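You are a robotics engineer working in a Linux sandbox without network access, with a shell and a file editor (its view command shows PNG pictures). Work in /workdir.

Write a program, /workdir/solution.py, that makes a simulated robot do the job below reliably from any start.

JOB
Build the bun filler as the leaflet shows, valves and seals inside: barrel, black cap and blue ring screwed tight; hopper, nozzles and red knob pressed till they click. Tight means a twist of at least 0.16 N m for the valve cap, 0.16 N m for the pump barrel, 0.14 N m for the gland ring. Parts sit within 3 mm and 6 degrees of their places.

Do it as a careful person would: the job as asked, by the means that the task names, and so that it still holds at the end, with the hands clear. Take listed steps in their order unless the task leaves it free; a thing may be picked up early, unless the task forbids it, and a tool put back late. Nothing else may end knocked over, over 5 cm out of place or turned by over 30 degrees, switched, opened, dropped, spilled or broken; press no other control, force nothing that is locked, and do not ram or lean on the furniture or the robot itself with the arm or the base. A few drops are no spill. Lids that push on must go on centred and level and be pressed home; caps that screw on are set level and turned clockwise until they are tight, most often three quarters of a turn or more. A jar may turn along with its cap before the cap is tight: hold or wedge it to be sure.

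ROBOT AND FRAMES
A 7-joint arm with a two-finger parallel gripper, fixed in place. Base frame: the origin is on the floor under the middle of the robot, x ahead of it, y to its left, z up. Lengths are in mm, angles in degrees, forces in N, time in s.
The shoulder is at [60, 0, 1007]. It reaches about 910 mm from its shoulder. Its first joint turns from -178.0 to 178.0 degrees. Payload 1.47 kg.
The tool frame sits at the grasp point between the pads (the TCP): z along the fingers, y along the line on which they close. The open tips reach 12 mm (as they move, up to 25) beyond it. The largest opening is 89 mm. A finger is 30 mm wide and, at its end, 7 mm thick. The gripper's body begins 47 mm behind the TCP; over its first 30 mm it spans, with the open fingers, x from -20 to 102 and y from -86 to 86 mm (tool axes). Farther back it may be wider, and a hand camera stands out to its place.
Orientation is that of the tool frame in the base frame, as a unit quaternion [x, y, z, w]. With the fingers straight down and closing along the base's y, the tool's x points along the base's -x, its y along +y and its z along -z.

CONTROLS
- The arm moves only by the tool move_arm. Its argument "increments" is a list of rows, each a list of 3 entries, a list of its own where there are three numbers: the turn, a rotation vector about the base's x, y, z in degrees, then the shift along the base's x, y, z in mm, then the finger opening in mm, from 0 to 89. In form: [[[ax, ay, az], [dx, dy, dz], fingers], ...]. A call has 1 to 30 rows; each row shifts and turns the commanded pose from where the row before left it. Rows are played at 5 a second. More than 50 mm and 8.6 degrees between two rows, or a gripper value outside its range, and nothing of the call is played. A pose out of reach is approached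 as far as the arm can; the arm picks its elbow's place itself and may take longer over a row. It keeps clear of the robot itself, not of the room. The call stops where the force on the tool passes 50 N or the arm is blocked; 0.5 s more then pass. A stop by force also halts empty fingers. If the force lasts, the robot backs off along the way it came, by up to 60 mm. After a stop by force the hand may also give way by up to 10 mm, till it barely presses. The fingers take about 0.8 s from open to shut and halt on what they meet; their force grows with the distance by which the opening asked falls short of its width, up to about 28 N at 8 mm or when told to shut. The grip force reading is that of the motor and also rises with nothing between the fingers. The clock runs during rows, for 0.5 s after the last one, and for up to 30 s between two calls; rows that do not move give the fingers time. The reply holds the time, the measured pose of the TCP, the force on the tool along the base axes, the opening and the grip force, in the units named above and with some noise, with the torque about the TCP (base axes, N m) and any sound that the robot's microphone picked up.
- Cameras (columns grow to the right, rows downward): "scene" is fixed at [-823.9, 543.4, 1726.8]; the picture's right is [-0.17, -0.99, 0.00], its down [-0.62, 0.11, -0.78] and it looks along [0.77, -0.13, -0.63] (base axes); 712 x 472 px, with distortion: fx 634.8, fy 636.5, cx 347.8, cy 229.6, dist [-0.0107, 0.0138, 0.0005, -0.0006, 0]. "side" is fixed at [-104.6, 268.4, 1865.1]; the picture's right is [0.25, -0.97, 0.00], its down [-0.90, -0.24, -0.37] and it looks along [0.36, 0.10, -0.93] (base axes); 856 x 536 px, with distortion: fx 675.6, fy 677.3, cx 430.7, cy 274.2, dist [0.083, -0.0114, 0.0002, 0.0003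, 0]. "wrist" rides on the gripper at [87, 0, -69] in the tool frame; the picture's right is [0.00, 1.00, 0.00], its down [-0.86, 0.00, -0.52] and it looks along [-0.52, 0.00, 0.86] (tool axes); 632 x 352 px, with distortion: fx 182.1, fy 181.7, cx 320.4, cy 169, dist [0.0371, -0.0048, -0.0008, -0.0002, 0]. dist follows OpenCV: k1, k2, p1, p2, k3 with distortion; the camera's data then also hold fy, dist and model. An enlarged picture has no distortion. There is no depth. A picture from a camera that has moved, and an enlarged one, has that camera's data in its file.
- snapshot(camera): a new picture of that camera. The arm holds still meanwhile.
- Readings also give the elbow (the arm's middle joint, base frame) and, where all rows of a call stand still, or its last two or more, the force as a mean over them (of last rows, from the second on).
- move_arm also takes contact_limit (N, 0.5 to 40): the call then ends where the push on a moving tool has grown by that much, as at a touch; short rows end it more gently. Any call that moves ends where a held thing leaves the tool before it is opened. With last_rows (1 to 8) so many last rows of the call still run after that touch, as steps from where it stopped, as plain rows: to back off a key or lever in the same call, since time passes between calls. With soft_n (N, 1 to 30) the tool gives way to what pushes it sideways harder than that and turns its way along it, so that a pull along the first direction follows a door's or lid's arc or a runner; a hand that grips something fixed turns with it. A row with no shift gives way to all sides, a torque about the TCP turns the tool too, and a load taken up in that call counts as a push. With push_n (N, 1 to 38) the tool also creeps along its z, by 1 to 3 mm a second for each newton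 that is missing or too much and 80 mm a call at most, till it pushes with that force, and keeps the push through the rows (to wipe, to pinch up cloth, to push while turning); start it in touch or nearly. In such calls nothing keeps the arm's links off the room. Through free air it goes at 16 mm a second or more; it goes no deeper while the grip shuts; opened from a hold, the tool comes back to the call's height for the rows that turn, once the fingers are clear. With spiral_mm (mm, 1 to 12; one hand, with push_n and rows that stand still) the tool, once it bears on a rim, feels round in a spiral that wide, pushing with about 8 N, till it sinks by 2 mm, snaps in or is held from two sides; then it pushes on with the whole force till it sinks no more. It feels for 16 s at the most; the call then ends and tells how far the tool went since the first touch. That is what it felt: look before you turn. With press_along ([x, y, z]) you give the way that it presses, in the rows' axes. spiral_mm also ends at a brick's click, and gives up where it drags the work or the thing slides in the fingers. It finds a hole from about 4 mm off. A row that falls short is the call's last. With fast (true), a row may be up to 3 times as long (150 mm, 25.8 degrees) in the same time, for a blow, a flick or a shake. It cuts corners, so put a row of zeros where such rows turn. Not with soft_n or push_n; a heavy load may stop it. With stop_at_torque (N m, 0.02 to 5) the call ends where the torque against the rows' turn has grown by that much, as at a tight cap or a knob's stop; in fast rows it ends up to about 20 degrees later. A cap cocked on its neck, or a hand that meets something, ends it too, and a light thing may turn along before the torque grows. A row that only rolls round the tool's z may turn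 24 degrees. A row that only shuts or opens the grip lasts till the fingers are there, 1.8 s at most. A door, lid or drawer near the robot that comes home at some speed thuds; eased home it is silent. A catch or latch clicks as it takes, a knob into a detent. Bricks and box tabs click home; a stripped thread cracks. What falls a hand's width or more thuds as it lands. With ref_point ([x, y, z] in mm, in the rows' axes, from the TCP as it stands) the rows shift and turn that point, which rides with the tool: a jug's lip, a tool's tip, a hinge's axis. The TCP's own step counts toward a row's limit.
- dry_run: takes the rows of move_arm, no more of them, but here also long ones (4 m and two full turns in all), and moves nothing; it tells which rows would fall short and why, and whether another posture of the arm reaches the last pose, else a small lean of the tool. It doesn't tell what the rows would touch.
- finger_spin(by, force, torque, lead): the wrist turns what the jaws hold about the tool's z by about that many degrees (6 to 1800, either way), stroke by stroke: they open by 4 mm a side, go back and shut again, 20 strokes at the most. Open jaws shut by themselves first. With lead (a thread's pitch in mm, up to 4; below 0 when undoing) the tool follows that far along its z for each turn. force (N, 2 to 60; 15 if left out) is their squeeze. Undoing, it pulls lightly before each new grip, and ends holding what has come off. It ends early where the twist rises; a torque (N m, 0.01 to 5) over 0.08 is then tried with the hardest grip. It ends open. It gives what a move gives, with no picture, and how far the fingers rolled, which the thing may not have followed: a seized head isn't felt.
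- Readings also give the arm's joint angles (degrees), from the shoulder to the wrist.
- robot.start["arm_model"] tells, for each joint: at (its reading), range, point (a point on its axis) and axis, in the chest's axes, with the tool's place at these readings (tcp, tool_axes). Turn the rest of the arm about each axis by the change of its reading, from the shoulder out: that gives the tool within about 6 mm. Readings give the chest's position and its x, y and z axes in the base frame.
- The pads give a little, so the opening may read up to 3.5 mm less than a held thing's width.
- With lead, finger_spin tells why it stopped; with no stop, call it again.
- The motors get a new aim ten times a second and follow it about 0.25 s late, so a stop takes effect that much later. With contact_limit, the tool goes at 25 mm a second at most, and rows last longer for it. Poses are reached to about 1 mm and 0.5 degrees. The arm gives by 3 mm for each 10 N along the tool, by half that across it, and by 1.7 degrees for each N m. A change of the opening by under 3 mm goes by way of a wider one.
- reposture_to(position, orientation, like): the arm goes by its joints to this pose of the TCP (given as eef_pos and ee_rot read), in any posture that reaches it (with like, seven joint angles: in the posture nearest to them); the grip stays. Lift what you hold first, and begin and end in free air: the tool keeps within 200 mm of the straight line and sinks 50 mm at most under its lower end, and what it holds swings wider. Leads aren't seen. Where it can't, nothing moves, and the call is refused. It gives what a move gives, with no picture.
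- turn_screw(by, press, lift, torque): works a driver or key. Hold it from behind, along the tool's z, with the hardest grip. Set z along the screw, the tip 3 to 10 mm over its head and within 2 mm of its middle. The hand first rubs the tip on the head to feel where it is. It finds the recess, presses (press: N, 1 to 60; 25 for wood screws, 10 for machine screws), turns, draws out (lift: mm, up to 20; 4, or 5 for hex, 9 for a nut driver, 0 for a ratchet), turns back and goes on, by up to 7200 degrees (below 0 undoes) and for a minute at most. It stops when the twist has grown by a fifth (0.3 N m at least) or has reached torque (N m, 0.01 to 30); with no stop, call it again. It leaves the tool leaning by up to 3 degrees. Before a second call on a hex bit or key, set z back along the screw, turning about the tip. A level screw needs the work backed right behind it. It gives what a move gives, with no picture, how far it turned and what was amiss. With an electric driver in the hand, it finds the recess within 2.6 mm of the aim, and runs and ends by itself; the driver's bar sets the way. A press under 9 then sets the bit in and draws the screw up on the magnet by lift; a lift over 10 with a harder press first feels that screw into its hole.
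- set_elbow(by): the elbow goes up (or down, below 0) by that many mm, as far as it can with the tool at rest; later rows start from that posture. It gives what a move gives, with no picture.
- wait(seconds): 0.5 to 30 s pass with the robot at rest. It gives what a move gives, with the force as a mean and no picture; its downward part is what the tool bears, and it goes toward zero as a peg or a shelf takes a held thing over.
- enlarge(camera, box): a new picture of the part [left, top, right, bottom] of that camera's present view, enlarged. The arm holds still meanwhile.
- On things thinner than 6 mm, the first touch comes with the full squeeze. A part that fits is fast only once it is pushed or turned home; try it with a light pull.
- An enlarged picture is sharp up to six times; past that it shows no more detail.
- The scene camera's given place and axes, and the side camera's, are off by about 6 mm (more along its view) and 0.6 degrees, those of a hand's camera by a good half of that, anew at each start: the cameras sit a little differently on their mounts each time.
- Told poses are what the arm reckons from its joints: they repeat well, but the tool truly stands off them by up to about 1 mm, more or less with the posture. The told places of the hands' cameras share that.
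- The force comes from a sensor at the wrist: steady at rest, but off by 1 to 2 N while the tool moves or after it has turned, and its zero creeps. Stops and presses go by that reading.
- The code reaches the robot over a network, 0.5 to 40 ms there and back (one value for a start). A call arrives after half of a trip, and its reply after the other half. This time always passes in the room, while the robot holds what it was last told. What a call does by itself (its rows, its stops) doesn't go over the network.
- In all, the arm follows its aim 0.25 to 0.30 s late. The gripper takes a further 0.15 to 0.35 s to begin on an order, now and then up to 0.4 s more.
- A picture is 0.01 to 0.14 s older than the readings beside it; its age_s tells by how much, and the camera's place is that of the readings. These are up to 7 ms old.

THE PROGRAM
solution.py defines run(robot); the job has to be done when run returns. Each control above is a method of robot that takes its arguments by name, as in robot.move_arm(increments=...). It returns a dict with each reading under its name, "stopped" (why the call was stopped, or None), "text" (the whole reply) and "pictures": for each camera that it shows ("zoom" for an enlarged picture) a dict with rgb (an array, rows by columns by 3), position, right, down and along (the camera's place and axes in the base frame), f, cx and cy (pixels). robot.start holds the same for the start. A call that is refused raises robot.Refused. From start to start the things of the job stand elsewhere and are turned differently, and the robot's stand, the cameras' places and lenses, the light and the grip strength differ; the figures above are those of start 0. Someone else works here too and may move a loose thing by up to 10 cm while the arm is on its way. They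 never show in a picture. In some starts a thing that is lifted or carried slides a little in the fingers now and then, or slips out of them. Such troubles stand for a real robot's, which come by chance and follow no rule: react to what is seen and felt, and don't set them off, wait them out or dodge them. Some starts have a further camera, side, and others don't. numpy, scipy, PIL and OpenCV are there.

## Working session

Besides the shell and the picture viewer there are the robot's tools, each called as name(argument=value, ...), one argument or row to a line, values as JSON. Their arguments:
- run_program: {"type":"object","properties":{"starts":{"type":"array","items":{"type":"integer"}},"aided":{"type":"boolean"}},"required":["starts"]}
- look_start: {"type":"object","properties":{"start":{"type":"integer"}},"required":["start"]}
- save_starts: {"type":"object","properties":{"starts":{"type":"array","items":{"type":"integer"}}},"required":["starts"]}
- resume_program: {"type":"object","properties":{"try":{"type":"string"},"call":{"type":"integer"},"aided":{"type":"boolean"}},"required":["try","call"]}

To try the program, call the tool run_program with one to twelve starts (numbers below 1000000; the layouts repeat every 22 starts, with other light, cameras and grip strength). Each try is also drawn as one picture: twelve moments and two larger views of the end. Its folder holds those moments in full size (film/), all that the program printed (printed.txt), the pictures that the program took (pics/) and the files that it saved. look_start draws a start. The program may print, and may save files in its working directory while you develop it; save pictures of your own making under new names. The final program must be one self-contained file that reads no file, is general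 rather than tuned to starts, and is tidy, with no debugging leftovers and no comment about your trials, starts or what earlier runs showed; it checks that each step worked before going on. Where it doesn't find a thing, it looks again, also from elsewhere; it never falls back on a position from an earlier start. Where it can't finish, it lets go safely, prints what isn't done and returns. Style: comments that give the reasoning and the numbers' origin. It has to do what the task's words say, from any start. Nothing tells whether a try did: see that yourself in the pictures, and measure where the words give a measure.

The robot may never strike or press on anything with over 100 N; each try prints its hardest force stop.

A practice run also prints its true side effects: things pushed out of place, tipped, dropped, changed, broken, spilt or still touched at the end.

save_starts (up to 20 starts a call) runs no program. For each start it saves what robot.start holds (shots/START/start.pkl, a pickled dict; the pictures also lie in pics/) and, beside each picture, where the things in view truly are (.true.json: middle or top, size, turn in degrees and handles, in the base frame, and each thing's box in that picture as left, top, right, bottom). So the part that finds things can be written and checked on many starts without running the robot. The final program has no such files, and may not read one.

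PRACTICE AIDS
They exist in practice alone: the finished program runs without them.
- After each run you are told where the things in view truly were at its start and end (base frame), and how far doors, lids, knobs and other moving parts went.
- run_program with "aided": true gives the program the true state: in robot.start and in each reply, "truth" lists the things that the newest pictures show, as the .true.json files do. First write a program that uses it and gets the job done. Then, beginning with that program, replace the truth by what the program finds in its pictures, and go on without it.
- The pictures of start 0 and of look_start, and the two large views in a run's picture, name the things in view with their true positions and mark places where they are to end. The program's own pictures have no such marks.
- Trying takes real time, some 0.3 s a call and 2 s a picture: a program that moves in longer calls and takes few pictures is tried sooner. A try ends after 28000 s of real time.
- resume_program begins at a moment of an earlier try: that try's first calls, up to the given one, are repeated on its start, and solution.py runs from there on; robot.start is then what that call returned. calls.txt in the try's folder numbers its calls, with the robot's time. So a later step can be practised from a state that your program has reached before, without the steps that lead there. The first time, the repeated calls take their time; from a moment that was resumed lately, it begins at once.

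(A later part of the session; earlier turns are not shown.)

```bash
cd /workdir && cat src/i_build.py; sed -n 38,134p src/b_shapes.py
```

```text
# ----------------------------------------------------------------------------------------
# The job.
# ----------------------------------------------------------------------------------------

TIGHT = 0.28  # N m: near twice what is asked, since a thread loses 0.01 N m for each degree back
HARDEST_PRESS = 24.0  # the catches take under 15 N; at about 30 N a part slides in the fingers
LIGHT_PRESS = 8.0


def catches_before(step):
    """How many catches have to hold when a step begins."""
    return sum(other.fixing == "click" for other in STEPS[:STEPS.index(step)])


def catches_after(step):
    return catches_before(step) + (step.fixing == "click")


class Builder(Handler):
    """Does the leaflet's steps."""

    def place(self, step, height):
        """Where the step's part belongs, with its foot at a height."""
        return self.room.base.frame @ pose((*step.port, height))

    def lowest(self, step):
        """The part as low as the hand may have to take it; 3 mm allow for errors."""
        return Thing(step.kind, self.place(step, step.rest if step.fixing == "drop" else step.seat - 3))

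    def misfit(self, part, step):
        """How far a part is beside and above its place, by its upper half, and its tilt."""
        upper = np.outer([0.5, 1], part.kind.height * UP)  # the foot is often hidden
        offsets = apply(part.frame, upper) - apply(self.place(step, step.seat), upper)
        return norm(offsets[:, :2], axis=1).min(), offsets[1, 2], angle_between(part.axis, UP)

    def hover(self, step):
        """Brings the held part over its port, following the base if that has been moved."""
        for _ in range(3):
            put = self.planner.access(self.lowest(step), self.grasp, [self.held])
            if not put:
                break
            above = shifted(put.tool, self.place(step, step.entry + SLIDE + 8)[:3, 3] - put.part.foot)
            self.travel_over(above)
            self.check_hold()
            if self.follow_base([self.zoom(apply(self.room.base.frame, self.room.base.kind.skin), 0)], 2):
                self.come_down(above)
                return put
            self.find_base_again()
        raise Mishap(f"the {step.name} can't be brought over its place")

    def line_up(self, step, put):
        """Holds the part just over its port, by a picture that shows both."""
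        self.come_down(self.tool_for(put.tool, self.place(step, step.entry + 14)))
        port = apply(self.place(step, step.entry), Box((-30, -30, -30), (30, 30, 0)).skin(60))
        self.follow_base([self.check_hold(port)], 0.7)
        self.come_down(self.tool_for(put.tool, self.place(step, step.entry + 9)))

    def insert(self, step):
        """Lowers the held part into or onto its port, as far as it goes freely."""
        arm, put = self.arm, self.hover(step)
        for feel_round in (False, True, True):
            self.line_up(step, put)
            unloaded, goal = arm.force, self.tool_for(put.tool, self.place(step, step.rest))
            short = self.lower(goal, 4, unloaded)
            if short > 2.5:
                self.ease(unloaded)  # on a chamfer, giving way to its push leads in
                if feel_round and step.kind is not SEAL:  # a seal is held too lightly
                    arm.play([arm.row()] * 5, push_n=8, spiral_mm=4)
                short = self.lower(pose([*arm.tool[:2, 3], goal[2, 3]]), 4, unloaded)
            if short < 2.5 or arm.caught > catches_before(step):
                return put, unloaded
            print(f"The {step.name} stopped {short:.0f} mm short.")
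            self.ease(unloaded)
            arm.move([shifted(arm.tool, (step.entry + 14 - step.rest - short) * UP)], step=3)
        raise Mishap(f"the {step.name} doesn't go in")

    def press(self, step, unloaded):
        """Presses the held part home."""
        arm = self.arm
        # The lid has no catch, but pressing it also closes the hopper's if that has let go.
        force = HARDEST_PRESS if arm.caught < catches_after(step) else LIGHT_PRESS
        home = self.tool_for(arm.tool, self.place(step, step.seat))[2, 3]
        self.lower(pose([*arm.tool[:2, 3], home - 6]), force, unloaded, 1.2)
        self.ease(unloaded)
        if step.fixing == "click" and arm.caught < catches_after(step) and arm.tool[2, 3] < home + 2.5:
            arm.caught += self.resists_pull(unloaded)

    def resists_pull(self, unloaded):
        """Tries a catch that wasn't heard with 4 N; the weakest lets go at 8 N."""
        arm, rest = self.arm, self.arm.tool
        for _ in range(8):
            if unloaded[2] - arm.force[2] < 4 and arm.tool[2, 3] < rest[2, 3] + 2:
                arm.nudge(0.8 * UP)
        resists = unloaded[2] - arm.force[2] >= 4
        self.lower(rest, 2, unloaded, 1)
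        self.ease(unloaded)
        return resists

    def screw(self, step, unloaded, again):
        """Turns the held part clockwise until it is tight. Whether it got so."""
        arm = self.arm
        self.lower(shifted(arm.tool, -3 * UP), 2, unloaded, 1)
        self.ease(unloaded)
        self.held.frame, self.held = self.place(step, step.seat), None
        if again:  # it may be cocked on its thread
            arm.spin(by=-360, force=25, torque=2 * TIGHT, lead=-2)
        for _ in range(4):  # the threads are three turns long
            axis = self.place(step, arm.tool[2, 3] - self.room.base.foot[2])
            square = pose(axis[:3, 3], swing(arm.tool[:3, 2], -UP) @ arm.tool[:3, :3])
            if norm((square - arm.tool)[:3, 3]) > 1.5 or angle_between(arm.tool[:3, 2], -UP) > 1.5:
                arm.set_fingers(max(arm.opening, self.grasp.width + 8))
                arm.settle(square)
            tight = arm.spin(by=720, force=25, torque=TIGHT, lead=2)
            if arm.reading["stopped"]:
                return tight
        return False

    def tamp(self, seal, step):
        """Presses the high side of a seal down that lies askew in its socket. Whether the hand had room."""
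        arm, slope = self.arm, azimuth_of(seal.axis)
        top = max(apply(seal.frame, SEAL.skin)[:, 2].max() - TABLE, step.entry) + 5
        ways = (self.planner.access(Thing(SEAL, self.place(step, top)), tamp, [seal], level(slope + skew))
                for skew, tamp in product((0, 25, -25), TAMPS))
        access = next(filter(None, ways), None)
        if not access:
            return False
        arm.opening = STRADDLE
        self.travel_over(access.tool)
        self.come_down(access.tool)
        arm.settle(access.tool)
        unloaded = arm.force
        self.lower(shifted(access.tool, (step.seat - top) * UP), 1.5 * LIGHT_PRESS, unloaded, 1.2)
        self.ease(unloaded)
        arm.move([shifted(access.tool, 25 * UP)], step=4)
        return True

    def mount_part(self, part, step, plan, on_port):
        """Takes a part, puts it in its place and makes it fast. False if its thread didn't get tight."""
        self.take(part, plan.grasp, plan.take)
        access, unloaded, tight = plan.take, self.arm.force, True
        if not on_port:
            self.lift()
            access, unloaded = self.insert(step)
        if step.fixing == "screw":
            tight = self.screw(step, unloaded, on_port)
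        elif step.fixing == "drop":
            self.ease(unloaded)
        else:
            self.press(step, unloaded)
        self.let_go(access.opening)
        part.frame = self.place(step, step.seat)
        return tight

    def make_room(self, part, step):
        """Sets a part down more handily, moves a neighbour away, or drags the part. Whether it could."""
        hindrances = self.planner.hindrances(part, self.lowest(step), step.fixing)
        for anyhow, (thing, spots) in product((False, True), hindrances):
            plan = (thing is part or self.inspect(thing)) and self.planner.aside(thing, spots, anyhow)
            if plan:
                self.take(thing, plan.grasp, plan.take)
                self.lift()
                self.set_down(plan.put)
                self.room.loose.sort(key=lambda other: other is not part)
                return True
        shove = self.planner.shove(part)
        if shove:
            self.drag(part, *shove)
        else:
            print(f"The hand can't get at the {part.kind.name}.")
        return bool(shove)

    def recover(self):
        """After a mishap: sets down what is still held, and gets the open hand out of the way."""
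        arm, part = self.arm, self.held
        if not self.lost_hold():
            spots = [Thing(part.kind, pose(spot)) for spot in self.room.free_spots(part)]
            for place in spots + [Thing(part.kind, part.frame)]:
                put = self.planner.access(place, self.grasp, [part])
                if put:
                    self.set_down(put)
                    return
            self.approach(shifted(arm.tool, (TABLE - arm.tool[2, 3]) * UP))  # onto whatever is below
        self.let_go(max(arm.width + 12, arm.opening))
        arm.note(self.robot.wait(seconds=3))  # it has fallen, and may still roll
        part.frame = pose(self.room.under(part.middle))

    def do(self, step):
        """Works on a step until the pictures show its part seated. Whether they do."""
        def heights(part):
            near = self.misfit(part, step)[0] < 20
            return [self.place(step, height) for height in np.linspace(step.seat, step.entry, 4)] * bool(near)

        arm, room = self.arm, self.room
        tight, on_port, stuck = step.fixing != "screw", False, False
        self.planner.bumped.clear()
        for _ in range(16):
            try:
                if self.held:
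                    self.recover()
                part = self.find(step.kind, heights)
                if not part:
                    print(f"No {step.kind.name} is to be seen.")
                    break
                beside, above, tilt = self.misfit(part, step)
                # A seal can wedge at any tilt, and the pictures tell that to a degree or two.
                askew = step.kind is SEAL and beside < 4 and above < 20 and max(above, tilt) > 3
                seated = max(beside, abs(above)) < 3 and tilt < 6 and not askew
                if seated and tight and arm.caught >= catches_after(step):
                    room.loose.remove(part)
                    room.base.kind = room.base.kind.plus(step.kind, step.port, step.seat)
                    return True
                # A part that sits on its port but isn't home gets one more go from there.
                on_port = not on_port and step.fixing != "drop" and beside < 3 and tilt < 6
                tight, arm.caught = step.fixing != "screw", min(arm.caught, catches_before(step))
                if askew and self.tamp(part, step):
                    continue
                plan = self.planner.to_seat(part, self.lowest(step), step.fixing)
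                if plan:
                    tight = self.mount_part(part, step, plan, on_port)
                elif not self.make_room(part, step):
                    if stuck:  # a second look has shown no way either
                        break
                    stuck = True
            except (Mishap, self.robot.Refused) as trouble:
                print(f"At the {step.name}: {trouble}.")
        return False

    def withdraw(self):
        """Leaves the hand empty, open and well above the table."""
        for _ in range(3):
            with suppress(Mishap):
                if self.held:
                    self.recover()
        self.travel_over(from_polar([to_polar(self.arm.tool)[0], 500, OVERHEAD, 0, 0, 0]))
        self.arm.set_fingers(WIDE)


def run(robot):
    builder, left = Builder(robot), list(STEPS)
    try:
        builder.get_to_know_room()
        while left and builder.do(left[0]):
            left.pop(0)
    except Exception as trouble:  # whatever it is, the hand still has to let go and get clear
        print(f"Giving up: {trouble!r}.")
    try:
        builder.withdraw()
    except (Mishap, robot.Refused) as trouble:
        print(f"The hand isn't clear: {trouble}.")
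    print(f"Not done: {', '.join(step.name for step in left)}." if left else "The bun filler is built.")
        self.lever = norm(self.skin - self.probe, axis=1).max()

    def plus(self, part, at, height):
        """This kind with a part of another mounted on it."""
        mounted = Lathe(part.solids[0].section + [0, height], at)
        return Kind(self.name, self.solids + [mounted], self.colour, self.probe, support=self.support)


BASE = Kind("base", [
    Box((-120, -61, 0), (120, 60, 6)),
    Box((-98, -13, 6), (111.8, 46.8, 37.3)),
    Box((18.3, -54.6, 6), (105.7, -13, 29.4)),
    Lathe([(21.8, 37.8), (21.8, 72), (19.6, 72), (18.3, 70.7), (18.3, 56), (8.8, 56),
           (7.9, 55.1), (7.9, 38)], INLET),
    Lathe([(21.6, 37.8), (21.6, 54), (19.6, 54), (18.3, 52.7), (18.3, 38)], PUMP),
    Lathe([(16, 37.8), (16, 52), (12.7, 52), (12.7, 60.6), (11.5, 61.8), (8.8, 61.8),
           (7.9, 60.9), (7.9, 38)], OUTLET),
    *(Lathe([(0, 30), (4.9, 30), (4.9, 40.8), (3.7, 42), (0, 42)], at) for at in SPIGOTS),
], "grey", (62, -37, 30), support=True)


def holder(at, inner, outer):
    """A ring or a peg, 10 mm high, on a board."""
    return Lathe([(inner, BOARD), (outer, BOARD), (outer, BOARD + 10), (inner, BOARD + 10)], at)


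PLATE = Box((-128, -133, 0), (128, 133, BOARD))
FITTINGS_BOARD = Kind("fittings board", [
    PLATE, holder((10, 80), 15.5, 20), holder((-85, -105), 8.5, 13), holder((-25, -105), 8.5, 13),
    holder((40, -105), 0, 4.5), holder((95, -105), 0, 4.5),
], "grey", (0, -120, BOARD), support=True)
PARTS_BOARD = Kind("parts board", [
    PLATE, holder((-55, 60), 19, 26),
    *(Box((x - 3, -109, BOARD), (x + 3, -91, BOARD + SEAL_REST)) for x in (-37, -13, 43, 67)),
], "grey", (0, -120, BOARD), support=True)
# An A3 sheet that leans back by 30 degrees, with its lower edge on a foot 4.5 mm high.
LEAFLET = Kind("leaflet", [Box((-210, 0, 0), (210, 1, 297))], "pale", (0, 0, 15), lying=(30, 4.5))

VALVE = Kind("valve", [Lathe([
    (0, 0), (6.3, 0), (7.3, 1), (7.3, 14), (6, 16), (6, 35), (5, 36), (0, 36)])],
    "blue", (0, 0, 14), [Hold(25, 36, 12)], lying=(93.6, 8.2))
CAP = Kind("black cap", [Lathe([
    (13.5, 0), (16.4, 0), (16.4, 27.8), (14.1, 30), (0, 30), (0, 25), (13.5, 25)])],
    "dark", (0, 0, 8), [Hold(10, 28, 32.8)], lying=(90, 16.4))
SEAL = Kind("seal", [Lathe([
    (12.1, 0), (16.5, 0), (17.5, 1), (17.5, 5), (16.5, 6), (12.1, 6)])],
    "red", (15, 0, 3), [Hold(-0.8, 6, 35)], squeeze=3.5)
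BARREL = Kind("barrel", [Lathe([
    (15, 0), (17.4, 0), (17.4, 10), (21.3, 10), (21.3, 25.2), (17.5, 26.4), (17.5, 90),
    (15, 90)])],
    "neutral", (0, 0, 45), [Hold(60, 90, 35)], lying=(93.2, 22.4))
PISTON = Kind("piston", [Lathe([
    (0, 0), (14.3, 0), (14.3, 16.2), (5.9, 16.2), (5.9, 115), (4, 115), (4, 124), (3, 125),
    (0, 125)])],
    "neutral", (0, 0, 50), [Hold(94, 115, 11.8), Hold(25, 60, 11.8, handicap=4)], lying=(95, 15.5))
GLAND = Kind("blue ring", [Lathe([
    (17.8, 0), (21.9, 0), (21.9, 14.7), (20.7, 16), (6.6, 16), (6.6, 11), (17.8, 11)])],
    "blue", (13, 0, 12), [Hold(2.5, 15, 43.8)], lying=(90, 21.9))
KNOB = Kind("red knob", [Lathe([
    (4.8, 0), (14.7, 0), (15.9, 2), (15.9, 18.5), (13, 23.8), (0, 25), (0, 10), (4.8, 10)])],
    "red", (0, 0, 14), [Hold(4, 19, 31.8)], lying=(90, 15.9))
# Too wide for the hand, the hopper is pinched by its wall; out of reach there, by its flange.
HOPPER = Kind("hopper", [Lathe([
    (14.7, 0), (17.6, 0), (17.6, 10.5), (22.3, 10.5), (22.3, 15), (17.8, 15), (17.8, 30), (55.1, 75),
    (55.1, 110), (52.3, 110), (52.3, 76.2), (14.7, 30)])],
    "neutral", (0, 0, 60), lying=(63, 14.5),
    holds=[Hold(86, 110, 6.5, 53), Hold(86, 110, 6.5, -53), Hold(10, 15, 44.6, handicap=10)])
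LID = Kind("lid", [Lathe([
    (0, 0), (51, 0), (51, 8), (56.7, 9.4), (8.4, 10), (8.4, 19.3), (12.9, 20.3),
    (12.9, 31), (10.9, 33), (0, 33)])],
    "neutral", (0, 0, 12), [Hold(17, 31, 25.8)])
NOZZLE = Kind("nozzle", [Lathe([
    (0, 0), (9.8, 0), (9.8, 16), (8, 16), (6.1, 22), (2.9, 74), (0, 74)])],
    "neutral", (0, 0, 16), [Hold(22, 60, (12.7, 7.8)), Hold(52, 74, (8.8, 6), handicap=1.5)],
    lying=(97, 11.4))

PARTS = {HOPPER: 1, LID: 1, GLAND: 1, KNOB: 1, SEAL: 2, BARREL: 1, PISTON: 1, VALVE: 2, CAP: 1,
         NOZZLE: 2}


class Thing:
    """One thing in the room, and where it was last seen."""

    def __init__(self, kind, frame, score=0.0):
        self.kind, self.frame, self.score = kind, frame, score

    @property
    def foot(self):
        return self.frame[:3, 3]

    @property
    def axis(self):
        return self.frame[:3, 2]

    @property
    def middle(self):
        return apply(self.frame, self.kind.middle)
```

```bash
cd /workdir && cat src/c_arm.py; tail -40 runs/034_start184/calls.txt | cut -c1-200
```

```text
# ----------------------------------------------------------------------------------------
# The arm and its hand.
# ----------------------------------------------------------------------------------------

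SHOULDER = np.array([60.0, 0.0, 1007.0])
WIDE = 89.0  # the largest opening
OVERHEAD = 1070.0  # with the TCP this high the fingers clear the leaflet, the tallest thing


class Mishap(Exception):
    """A move or a step didn't go as it should."""


def tip_reach(opening):
    """How far the tips stand beyond the TCP: they swing on 55 mm links, from 12 to 25 mm."""
    return np.sqrt(55 ** 2 - (opening / 2 - 9) ** 2) - 30


@lru_cache(maxsize=None)
def hand_shape(opening):
    """The hand as blocks in the tool frame, measured from pictures."""
    y, z = opening / 2, tip_reach(opening)
    # A pad, its holder and three blocks for the links.
    finger = [((-16, y, z - 41), (16, y + 7, z)), ((-8, y, z - 52), (8, y + 14, z - 9)),
              ((-14, min(y, 13), -62), (14, y + 18, z - 40)), ((-7, y + 10, z - 75), (7, y + 33, z - 42)),
              ((-7, y + 30, z - 95), (7, min(y + 52, 86), z - 55))]
    # The gripper's body, which widens toward the wrist; the wrist; the camera and its strut;
    # the black box on the other side. All have 2 mm to spare for a slight lean of the hand.
    body = [((-27, -52, -80), (29, 52, -47)), ((-35, -53, -120), (35, 53, -80)),
            ((-40, -55, -185), (40, 52, -120)), ((-45, -45, -290), (45, 45, -185)),
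            ((72, -15, -103), (109, 15, -65)), ((30, -8, -131), (80, 8, -88)),
            ((-59, -19, -122), (-30, 19, -81))]
    fingers = [Box(np.multiply(a, (1, side, 1)), np.multiply(b, (1, side, 1)))
               for a, b in finger for side in (1, -1)]
    return fingers + [Box(*corners) for corners in body]


@lru_cache(maxsize=None)
def hand_points(opening):
    """Points all over the hand, for keeping it clear of things.

    The pads end 2.5 mm short: so the same clearance that keeps the hand 3 mm from its
    neighbours lets the tips go down to half a millimetre over the table.
    """
    boxes = hand_shape(opening)
    points = np.vstack([box.skin(4 if k < 4 else 10) for k, box in enumerate(boxes)])
    return np.minimum(points, [np.inf, np.inf, tip_reach(opening) - 2.5])


@lru_cache(maxsize=None)
def hand_in_view(opening):
    """What the camera sees of the hand: the fingers and the front of the body."""
    boxes = hand_shape(opening)
    return Kind("hand", boxes[:6] + boxes[10:11], "dark", (0, 0, 0))


def pointing_down(heading, pitch=0.0):
    """The tool's axes with its camera side toward the heading; a pitch lifts that side."""
    x = level(heading)
    return np.stack([x, np.cross(-UP, x), -UP], 1) @ turn([0, pitch, 0])


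def to_polar(frame):
    """A tool pose as the arm sees it: azimuth, radius, height, heading and lean (two numbers).

    Heading and lean count from the arm's own direction, so the heading is close to the
    wrist's roll. A path that is straight in these numbers never winds the wrist past its end.
    """
    out = frame[:3, 3] - SHOULDER
    azimuth = azimuth_of(out)
    local = turn(-azimuth * UP) @ frame[:3, :3]
    lean = swing(-UP, local[:, 2])
    heading = azimuth_of(lean.T @ local[:, 0])
    return np.array([azimuth, norm(out[:2]), frame[2, 3], heading, *turn_vector(lean)[:2]])


def from_polar(polar):
    azimuth, radius, height, heading, *lean = polar
    position = np.append((SHOULDER + radius * level(azimuth))[:2], height)
    return pose(position, turn(azimuth * UP) @ turn([*lean, 0]) @ pointing_down(heading))


def polar_path(start, goal, step=45.0):
    """Poses along the arm's natural arc from start to goal, at most a step or a row's turn apart."""
    a, b = to_polar(start), to_polar(goal)
    d = np.abs(b - a)
    length = norm([np.radians(d[0]) * max(a[1], b[1]), d[1], d[2]])
    angle = norm([b[0] + b[3] - a[0] - a[3], d[4], d[5]])
    return [from_polar(p) for p in np.linspace(a, b, int(max(length / step, angle / 7.5)) + 2)[1:]]


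class Arm:
    """Moves the tool through poses and keeps the newest readings."""

    def __init__(self, robot):
        self.robot = robot
        self.reading = robot.start
        self.model = {key: np.array(value) for key, value in robot.start["arm_model"].items()}
        self.chest = pose(robot.start["chest position"], np.array(robot.start["chest axes"]).T)
        self.opening = WIDE
        self.caught = 0  # how many catches have been heard to take, and not to let go again

    @property
    def tool(self):
        return pose(self.reading["eef_pos"], Rotation.from_quat(self.reading["ee_rot"]).as_matrix())

    @property
    def width(self):
        return self.reading["gripper_width"]

    @property
    def force(self):
        return np.array(self.reading["contact_force"])

    def forward(self, joints):
        """The tool's pose and each joint's point and axis at these joint angles."""
        motion, points, axes = self.chest, [], []
        for point, axis, angle in zip(self.model["point"], self.model["axis"],
                                      joints - self.model["at"]):
            points.append(apply(motion, point))
            axes.append(motion[:3, :3] @ axis)
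            motion = motion @ turned_about(point, turn(axis * angle))
        tool = motion @ pose(self.model["tcp"], self.model["tool_axes"].T)
        return tool, np.array(points), np.array(axes)

    def posture(self, frame):
        """Joint angles and points that reach a pose with the elbow up (joint 3 at 0), or None."""
        # The wrist's centre, 247 mm behind the TCP and 76 mm off the tool's axis, can't be
        # farther from the shoulder than upper arm and forearm are long.
        x, y, z = apply(inverse(frame), SHOULDER)
        if np.hypot(np.hypot(x, y) - 76, z + 247) > 645:
            return None
        azimuth, _, _, heading, *_ = to_polar(frame)
        joints = np.array([azimuth, 15, 0, 105, 0, 60, -heading])
        free = [0, 1, 3, 4, 5, 6]
        for _ in range(25):
            tool, points, axes = self.forward(joints)
            # One radian of turn counts as 200 mm of shift.
            error = np.append(frame[:3, 3] - tool[:3, 3],
                              200 * np.radians(turn_vector(frame @ inverse(tool))))
            if norm(error) < 0.5:
                break
            slope = np.hstack([np.cross(axes, tool[:3, 3] - points), 200 * axes])[free].T
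            step = np.degrees(np.linalg.solve(slope.T @ slope + 25 * np.eye(6), slope.T @ error))
            joints[free] += step * min(1, 25 / np.abs(step).max())
        else:
            return None
        # Keep off a stretched or folded elbow and a straight wrist, where the arm can't follow
        # a line. The last 10 degrees of roll, past the joint's end, come from a swing of the elbow.
        low, high = (-170, -80, -1, 20, -120, 14, -185), (170, 105, 1, 172, 120, 150, 185)
        return (joints, points) if np.all((joints > low) & (joints < high)) else None

    def row(self, shift=(0, 0, 0), rotation=(0, 0, 0)):
        return [[float(angle) for angle in rotation], [float(way) for way in shift], self.opening]

    def rows(self, frames, step=48.0, twist=8.5):
        """Rows from the present pose through the poses, none longer than step or twist."""
        rows = []
        for last, frame in zip([self.tool] + frames, frames):
            shift, rotation = (frame - last)[:3, 3], turn_vector(frame @ inverse(last))
            count = int(max(norm(shift) / step, norm(rotation) / twist)) + 1
            rows += [self.row(shift / count, rotation / count)] * count
        return rows

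    def note(self, reply):
        self.reading = reply
        sounds = " ".join(re.findall("heard:(.*)", reply["text"]))
        self.caught = max(self.caught + len(re.findall("snap|click", sounds)) - sounds.count("pop"), 0)

    def play(self, rows, **options):
        """Plays rows. Returns why the arm stopped early, or None."""
        for first in range(0, len(rows), 30):
            self.note(self.robot.move_arm(increments=rows[first:first + 30], **options))
            if self.reading["stopped"] or "out of reach" in self.reading["text"]:
                return self.reading["stopped"] or "out of reach"
        return None

    def move(self, frames, step=48.0, **options):
        """Moves through poses where nothing should be in the way, and comes to rest."""
        stopped = self.play(self.rows(frames, step) + [self.row()], **options)
        if stopped:
            raise Mishap(f"the arm stopped on its way ({stopped})")

    def nudge(self, shift=(0, 0, 0), rotation=(0, 0, 0)):
        """One short row. It adds to the commanded pose, so a push that is there stays."""
        self.play([self.row(shift, rotation)])

    def settle(self, frame):
        """Takes out what friction in the joints leaves of a move, up to a millimetre."""
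        for _ in range(3):
            shift, rotation = (frame - self.tool)[:3, 3], turn_vector(frame @ inverse(self.tool))
            if norm(shift) < 0.6 and norm(rotation) < 0.5:
                break
            self.nudge(0.6 * shift, 0.6 * rotation)  # a joint that breaks loose goes a little far

    def can_follow(self, frames):
        """Asks the robot whether the arm gets through the poses from where it is."""
        frames = frames[::-1][::len(frames) // 30 + 1][::-1]
        return "would fall short" not in self.robot.dry_run(increments=self.rows(frames, np.inf, np.inf))

    def set_fingers(self, opening):
        self.opening = float(np.clip(opening, 0, WIDE))
        self.play([self.row()] * 2)

    def raise_elbow(self):
        """The arm drops its elbow when the wrist nears its end; this brings it back up."""
        posture = self.posture(self.tool)
        sag = posture[1][3, 2] - self.reading["elbow"][2] if posture else 0
        if sag > 30 and abs(posture[0][6]) < 135:
            self.note(self.robot.set_elbow(by=float(sag)))

    def reposture(self, frame):
        """Goes to a pose in the plain elbow-up posture; stays as it is where it finds no way."""
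        posture = self.posture(frame)
        if posture:
            with suppress(self.robot.Refused):
                self.note(self.robot.reposture_to(
                    position=frame[:3, 3].tolist(), like=posture[0].tolist(),
                    orientation=Rotation.from_matrix(frame[:3, :3]).as_quat().tolist()))

    def spin(self, by, **options):
        """Turns what is between the fingers by at least so much. Whether the twist stopped it."""
        # The strokes are 180 degrees long. A first, shorter one centres them in the wrist's
        # range, near whose ends the elbow would swing out.
        first = np.copysign(90, by) - self.reading["joint angles"][6]
        for angle in (first, by) if first * np.sign(by) > 30 else (by,):
            self.note(self.robot.finger_spin(by=float(angle), **options))
            self.opening = min(self.width, WIDE)
            if self.reading["stopped"]:
                return "twist" in self.reading["stopped"]
        return False
783 1103.7 s move_arm
784 1104.4 s move_arm
785 1105.2 s move_arm
786 1105.9 s move_arm
787 1106.7 s move_arm
788 1107.4 s move_arm
789 1108.2 s move_arm
790 1108.9 s move_arm
791 1109.7 s move_arm
792 1110.4 s move_arm
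793 1111.1 s move_arm
794 1112.5 s move_arm
795 1114.4 s move_arm
796 1114.5 s dry_run
797 1116.3 s move_arm
798 1116.3 s enlarge
799 1116.3 s enlarge
800 1116.3 s dry_run
801 1118.4 s move_arm
802 1118.5 s enlarge
803 1118.5 s enlarge
804 1119.8 s dry_run
805 1122.6 s move_arm
806 1122.6 s enlarge
807 1122.6 s enlarge
808 1122.6 s dry_run
809 1124.7 s move_arm
810 1124.7 s enlarge
811 1124.7 s enlarge
812 1141.1 s dry_run
813 1142.2 s move_arm
814 1142.2 s enlarge
815 1142.2 s enlarge
816 1142.3 s dry_run
817 1144.4 s move_arm
818 1144.4 s enlarge
819 1144.4 s enlarge
820 1158.3 s dry_run
821 1160.3 s move_arm
822 1162.0 s move_arm
```

```bash
cd /workdir && cat dev/off.py; cat dev/test_plan.py; cat dev/test_legs.py; cat src/e_room.py
```

```text
"""offline harness: exec the sources, load collected runs"""
import glob,pickle,sys,time,os
os.environ.setdefault('OMP_NUM_THREADS','1'); os.environ.setdefault('OPENBLAS_NUM_THREADS','1')
sys.path.insert(0,'/workdir')
from mont import mont,save
for _f in sorted(glob.glob('/workdir/src/*.py')): exec(compile(open(_f).read(),_f,'exec'))
NAMES={'bun filler base':BASE,'poppet valve':VALVE,'sealing ring':SEAL,'pump piston':PISTON,'hopper lid':LID,'filling nozzle':NOZZLE,'valve cap':CAP,'pump barrel':BARREL,'gland ring':GLAND,'plunger knob':KNOB,'custard hopper':HOPPER}
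def rundir(s): return sorted(glob.glob(f'/workdir/runs/0[01][089]_start{s}'))[-1]
def load(s):
    d=rundir(s); S=pickle.load(open(d+'/shots.pkl','rb')); st,T=pickle.load(open(d+'/start.pkl','rb'))
    return S,st,T
def told_of(z): return pose(z['position'],Rotation.from_matrix(np.c_[z['right'],z['down'],z['along']]).as_matrix())
def pics(S,tag,mount): return [Picture(z,told_of(z),mount,[Thing(hand_in_view(round(z['w'])),z['tool'])]) for z in S if z['cam']=='wrist' and z['tag']==tag]
def draw(p,things,scale=1,others=(),col=(0,255,0)):
    im=cv2.resize(p.rgb.clip(0,255).astype(np.uint8),None,fx=scale,fy=scale,interpolation=cv2.INTER_CUBIC)
    for t in things:
        if p.project(t.middle)[1]<20: continue
        pts,px,_=p.outline(t,5/scale); ok=p.sees(apply(t.frame,pts),[o for o in others if o is not t])
        for u,v in (px[ok]+.5)*scale-.5: im[int(round(v)),int(round(u))]=col
    return im
KINDS={k.name:k for k in list(PARTS)+[BASE,LEAFLET,FITTINGS_BOARD,PARTS_BOARD]}
_k=BASE
for _i,_s in enumerate(STEPS): KINDS[f'base{_i+1}']=_k=_k.plus(_s.kind,_s.port,_s.seat)
def load_room(s):
    tab,th=pickle.load(open(f'/workdir/dev/room{s}.pkl','rb')); room=Room(); room.table=tab
    th=[Thing(KINDS[n],f) for n,f in th]; room.base=th[0]; room.furniture=th[1:4]; room.loose=th[4:]
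    for t in room.loose:
        a=angle_between(t.axis,UP)
        if a<5 or a>170: t.frame=pose([*t.middle[:2],room.ground(t.middle[None])[0]+7*(t.kind is SEAL)])
        else:
            p=apply(t.frame,t.kind.skin); t.frame=shifted(t.frame,max(0,740-p[:,2].min())*UP)
    class R: pass
    r=R(); r.start=pickle.load(open(rundir(s)+'/start.pkl','rb'))[0]
    return room,Arm(r),r
def topdown(room,extra=()):
    im=np.full((560,600,3),255,np.uint8); P=lambda p:(((np.asarray(p)[...,:2]+[200,250])/2*[1,-1]+[0,559]).astype(int))
    cv2.polylines(im,[cv2.convexHull(P(room.table))],True,(200,150,100))
    for r in (400,715): cv2.circle(im,tuple(P(SHOULDER)),r//2,(200,200,200))
    C={'blue':(0,0,255),'red':(255,0,0),'dark':(0,0,0),'neutral':(0,150,150),'grey':(190,190,190),'pale':(220,200,120)}
    for t in room.things:
        q=P(apply(t.frame,t.kind.skin)); q=q[(q>=0).all(1)&(q<[600,560]).all(1)]; im[q[:,1],q[:,0]]=C[t.kind.colour]
        if t.kind in PARTS and t.axis[2]<.99: cv2.arrowedLine(im,tuple(P(t.middle)),tuple(P(t.middle+80*unit(t.axis*[1,1,0]))),(255,0,255))
    for e in extra:
        q=P(e); q=q[(q>=0).all(1)&(q<[600,560]).all(1)]; im[q[:,1],q[:,0]]=(0,200,0)
    return im
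def state(run,k,lay):
    st=pickle.load(open(f'/workdir/runs/{run}/states.pkl','rb'))[0][k]
    room,arm,r=load_room(44+lay); f=lambda L:[Thing(KINDS[n],F) for n,F in L]
    room.table=st['table']; room.base=Thing(BASE,st['base']); room.furniture=f(st['furniture']); room.loose=f(st['loose'])
    r.start=dict(r.start); r.start.update(st['start']); return room,Arm(r)
"""FROM=9 python dev/test_plan.py 44 45 .."""
exec(open('/workdir/dev/off.py').read())
FROM=int(os.environ.get('FROM',0))
for s in map(int,sys.argv[1:]):
    room,arm,_=load_room(s); pl=Planner(arm,room); out=[]; T0=time.time()
    for i,st in enumerate(STEPS):
        part=[t for t in room.loose if t.kind is st.kind][0]; o=st.kind.name.split()[-1]; t0=time.time()
        f=lambda p:f"p{p[0].pitch}({to_polar(p[1].tool)[3]:.0f}>{to_polar(p[2].tool)[3]:.0f} c{p[0].cost+p[1].cost+p[2].cost:.1f})"
        seat=room.base.frame@pose((*st.port,st.rest if st.fixing=="drop" else st.seat-3))
        if i>=FROM:
            for k in range(4):
                p=pl.to_seat(part,Thing(st.kind,seat),st.fixing)
                if p: o+=' '+f(p); break
                for th,sp in pl.hindrances(part,Thing(st.kind,seat),st.fixing):
                    p=pl.aside(th,sp,False)
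                    if p: break
                if not p: o+=' FAIL'; break
                o+=' aside '+(th.kind.name+' ')*(th is not part)+f(p); th.frame=p[2].part.frame
            else: o+=' FAIL'
            if 'aside' in o or 'FAIL' in o or p[0].pitch or p[1].cost+p[2].cost>3 or time.time()-t0>8: out.append(o+' %.0fs'%(time.time()-t0))
        room.loose.remove(part); room.base.kind=KINDS[f'base{i+1}']
    print(s%22,' | '.join(out),round(time.time()-T0),flush=True)
"""offline: the legs at every port on every layout"""
exec(open('/workdir/dev/off.py').read())
class FA(Arm):
    tool=None; width=10
for lay in map(int,sys.argv[1:]):
    room,arm0,r=load_room(44+lay); b=Builder.__new__(Builder); b.room=room; b.arm=arm=FA(r); b.planner=Planner(arm,room); out=[]; t0=time.time()
    for i,step in enumerate(STEPS):
        room.base.kind=KINDS[f'base{i}'] if i else BASE
        part=[t for t in room.loose if t.kind is step.kind][0]
        for g in grasps(step.kind):
            put=suits(g,step.fixing) and b.planner.fits_at(b.lowest(step),g,step.fixing,[part]) and b.planner.access(b.lowest(step),g,[part])
            if put: break
        room.loose.remove(part)
        if not put: out.append(f'{i}:noput'); continue
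        b.held=part; b.in_hand=inverse(g.frame); arm.width=g.width
        az,rad,*_=to_polar(part.frame); arm.tool=from_polar([az,min(rad,640),850+g.frame[2,3],0,0,0])
        above=shifted(put.tool,b.place(step,step.entry+SLIDE+8)[:3,3]-put.part.foot)
        for tag in 'du':
            if tag=='u':
                b.held=None; room.base.kind=KINDS[f'base{i+1}']; arm.width=put.opening; above,arm.tool=arm.tool,backed_off(put.tool)
            rt=next(b.routes(above),None)
            if rt is None: out.append(f'{i}{tag}:NOROUTE'); continue
            lo,hi=(above,rt[-1]) if tag=='d' else (arm.tool,rt[0])
            c=min(b.clearance(f) for f in polar_path(lo,hi,3)); d=(to_polar(hi)-to_polar(lo)).round()
            if c<8 or abs(d[1])>30 or abs(d[4:]).max()>1: out.append(f'{i}{tag}:c{c:.1f}/{b.clearance(lo):.0f} r{d[1]:.0f} z{d[2]:.0f} l{d[5]:.0f}')
        if step.kind is SEAL:
            room.base.kind=KINDS[f'base{i}']; over=Thing(SEAL,b.place(step,step.entry+5))
            n=[next((t.pitch for t in TAMPS if b.planner.access(over,t,[],level(a))),None) for a in range(0,180,30)]
            if any(x!=45 for x in n): out.append(f'{i}tamp{n}')
    print(lay,f'{time.time()-t0:.0f}s',' | '.join(out),flush=True)


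# ----------------------------------------------------------------------------------------
# What is known of the room.
# ----------------------------------------------------------------------------------------

# Things show 55 to 85 % of their edges; clutter that happens to fit stays under 50 %.
CONVINCING = 0.52


class Room:
    """Where the things are, as last seen."""

    def __init__(self):
        self.table = None  # points that span the table top
        self.base = None  # with all that has been mounted on it
        self.furniture = []  # the boards and the leaflet
        self.loose = []

    @property
    def things(self):
        return ([self.base] if self.base else []) + self.furniture + self.loose

    def others(self, *left_out):
        return [thing for thing in self.things if thing not in left_out]

    def find_table(self, pictures):
        """The table is the largest patch, at its height, that all views show as wood."""
        steps = np.arange(-1100, 1100, 10)
        points = np.stack(np.meshgrid(steps, steps, TABLE), -1).reshape(-1, 3)
        votes, views = np.zeros((2, len(points)))
        for picture in pictures:
            seen = picture.inside(picture.project(points)[0])
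            views[seen] += 1
            votes[seen] += picture.shows("wood", points[seen])
        wood = np.uint8(votes > 0.6 * views).reshape(len(steps), -1)
        # Things on the table cut its wood into pieces; widened by 50 mm they join up.
        count, patches = cv2.connectedComponents(cv2.dilate(wood, np.ones((11, 11))))
        if count < 2:
            raise Mishap("no table is in view")
        largest = np.bincount(patches[wood > 0]).argmax()
        self.table = points[(patches == largest).ravel()]

    def ground(self, points):
        """The height of the level surface under each point: the table, a board or the base."""
        heights = np.full(len(points), TABLE)
        for thing in self.things:
            if thing.kind.support:
                own = apply(inverse(thing.frame), points)[:, :2]
                for box in (solid for solid in thing.kind.solids if isinstance(solid, Box)):
                    over = ((own > box.low[:2]) & (own < box.high[:2])).all(1)
                    heights[over] = np.maximum(heights[over], TABLE + box.high[2])
        return heights

    def under(self, point):
        """The place on the ground under a point."""
        return np.append(point[:2], self.ground(point[None]))

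    def bed(self, part):
        """If a part lies about flat, takes its tilt and height from the ground, which is surer."""
        if part.kind.lying:
            flat = Thing(part.kind, resting(part.kind, *part.kind.lying, azimuth_of(part.axis) - 90))
            flat.frame = shifted(flat.frame, self.under(part.middle) - flat.middle * [1, 1, 0])
            if angle_between(flat.axis, part.axis) < 3 and norm(flat.middle - part.middle) < 3:
                part.frame = flat.frame

    def spots(self, grid, centre=SHOULDER, radius=1000):
        """A grid of places round a centre where something could stand."""
        steps = np.arange(-radius, radius, grid)
        spots = np.stack(np.meshgrid(centre[0] + steps, centre[1] + steps, TABLE), -1).reshape(-1, 3)
        spots = spots[norm((spots - centre)[:, :2], axis=1) < radius]
        spots = spots[within_hull(self.table, spots)]
        spots[:, 2] = self.ground(spots)
        return spots

    def roominess(self, part, spots):
        """How far spots are, seen from above, from all else that is higher than the boards."""
        standing = np.vstack([apply(thing.frame, thing.kind.skin) for thing in self.others(part)])
        return cKDTree(standing[standing[:, 2] > TABLE + BOARD + 2, :2]).query(spots[:, :2])[0]

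    def free_spots(self, part, away_from=SHOULDER, by=0):
        """A few roomy, level places well within reach where a part can be set down."""
        spots = self.spots(20)
        spots = spots[norm((spots - away_from)[:, :2], axis=1) > by]
        reach = norm((spots - SHOULDER)[:, :2], axis=1)
        # Between the things that stand on the table there is sure to be table.
        feet = np.vstack([apply(thing.frame, thing.kind.skin) for thing in self.furniture + [self.base]])
        spots = spots[(reach > 440) & (reach < 670) & within_hull(feet[feet[:, 2] < TABLE + 10], spots, -25)]
        footprint = (part.kind.girth if part.kind is LID else 22) + 8
        for azimuth in range(0, 360, 45):
            spots = spots[self.ground(spots + footprint * level(azimuth)) == spots[:, 2]]
        room = self.roominess(part, spots)
        spots, room = spots[room > part.kind.girth + 20], room[room > part.kind.girth + 20]
        chosen = []
        for spot in spots[np.argsort(norm(spots - part.middle, axis=1) / 15 - np.minimum(room, 100))]:
            if len(chosen) < 5 and all(norm(spot - other) > 80 for other in chosen):
                chosen.append(spot)
        return chosen

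    def find_fixture(self, kind, pictures, **where):
        """The base, a board or the leaflet, with how well it matches as its score; or None."""
        guesses = Search(pictures, [thing for thing in self.things if thing.kind is not kind]).guesses(
            kind, *(kind.lying or (0, 0)), self.spots(10, **where) * [1, 1, 0] + TABLE * UP, 10, 1)
        if not guesses or guesses[0].score < 0.45:
            return None
        return fit(guesses[0], pictures, freedom((8, 8, 0), (0, 0, 4)), blur=8)

    def perches(self, kind, grid, **where):
        """Places at all heights where a part's lowest point may be if it leans or lies on a thing."""
        skin = np.vstack([apply(thing.frame, thing.kind.skin) for thing in self.things
                          if thing.kind is not LEAFLET])
        spots, layers = self.spots(grid, **where), []
        # Seen from above, an error in height shows half as much as one across.
        for height in np.arange(TABLE, skin[:, 2].max() + grid, 2 * grid):
            layers.append(spots * [1, 1, 0] + height * UP)
            props = cKDTree(skin[skin[:, 2] > height + grid, :2])
            spots = spots[props.query(spots[:, :2])[0] < kind.radius]
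        return np.vstack(layers)

    def ways_to_rest(self, kind, **where):
        """Groups of (tilt, height, spots, grid) for a part, from the usual to the rare and costly."""
        def on_ground(tilt, height):
            grid = 8 if kind.radius > 60 and 45 < tilt < 135 else 3
            return tilt, height, self.spots(grid, **where), grid

        # Parts stand or lean with one side on a board's edge; they lie or stand on their heads.
        lean = np.degrees(np.arctan(BOARD / (1.2 * kind.girth)))
        standing = [(0, 0)] + [(0, SEAL_REST)] * (kind is SEAL)
        standing += [(lean, BOARD / 1.2)] * bool(kind.height < 2 * kind.girth)
        fallen = [kind.lying] * bool(kind.lying) + [(180, kind.height)] * (kind is not SEAL)
        for ways in [standing, fallen] if kind.colour == "neutral" else [standing + fallen]:
            yield False, [on_ground(*way) for way in ways]
        # A part that has fallen may also be heaped on other things, at any tilt.
        grid = 3 if kind.radius < 30 else 8
        spots = self.perches(kind, grid, **where)
        yield True, [(tilt, -apply(resting(kind, tilt, 0, 0), kind.skin)[:, 2].min(), spots, grid)
                     for tilt in np.linspace(0, 180, int(np.pi / 2 * kind.lever / grid) + 2)]

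    def find_parts(self, kind, count, pictures, ghosts=(), instead=None, **where):
        """Up to so many more parts of a kind, the likeliest first.

        ghosts are finds that have turned out not to be any; instead is a part to be found anew.
        """
        # A doubtful find of another kind must not hide this one.
        sure = [thing for thing in self.others(instead)
                if thing not in self.loose or thing.kind is kind or thing.score > CONVINCING]
        found = []
        for heaped, ways in self.ways_to_rest(kind, **where):
            search = Search(pictures, sure, heaped)
            for tilt, height, spots, grid in ways:
                for guess in search.guesses(kind, tilt, height, spots, grid, count + 2):
                    if guess.score > 0.3 and all(norm(guess.middle - ghost.middle) > 10 for ghost in ghosts):
                        found.append(search.refine(guess, grid, 10, enough=0.45 * min(len(pictures), 4)))
                        found[-1].score -= 0.04 * heaped  # among so many poses some fit by chance
            best = []
            for thing in sorted(found, key=lambda thing: -thing.score):
                if all(norm(thing.middle - other.middle) > 1.5 * kind.radius for other in best):
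                    best.append(thing)
            if sum(thing.score > CONVINCING for thing in best) >= count:
                break
        return best[:count]

    def clearance(self, points, left_out=(), enough=30.0):
        """How near the points come to the table and the things, up to enough."""
        points = np.asfortranarray(points)  # by columns, this all goes several times faster
        least = min(points[:, 2].min() - TABLE, enough)
        extent = Box(points.min(0), points.max(0))
        for thing in self.others(*left_out):
            if extent.distance(thing.middle[None])[0] > thing.kind.radius + least:
                continue
            own = np.asfortranarray(apply(inverse(thing.frame), points))
            bounds, reach = thing.kind.bounds, max(least, 0)
            own = np.asfortranarray(own[((own > bounds.low - reach) & (own < bounds.high + reach)).all(1)])
            for solid in thing.kind.solids if len(own) else ():
                least = min(least, solid.distance(own).min())
        return least
```

save_starts(
  starts=[184],
)

```text
shots/184: start.pkl, pics/000_scene.true.json, pics/000_wrist.true.json, pics/000_side.true.json
```

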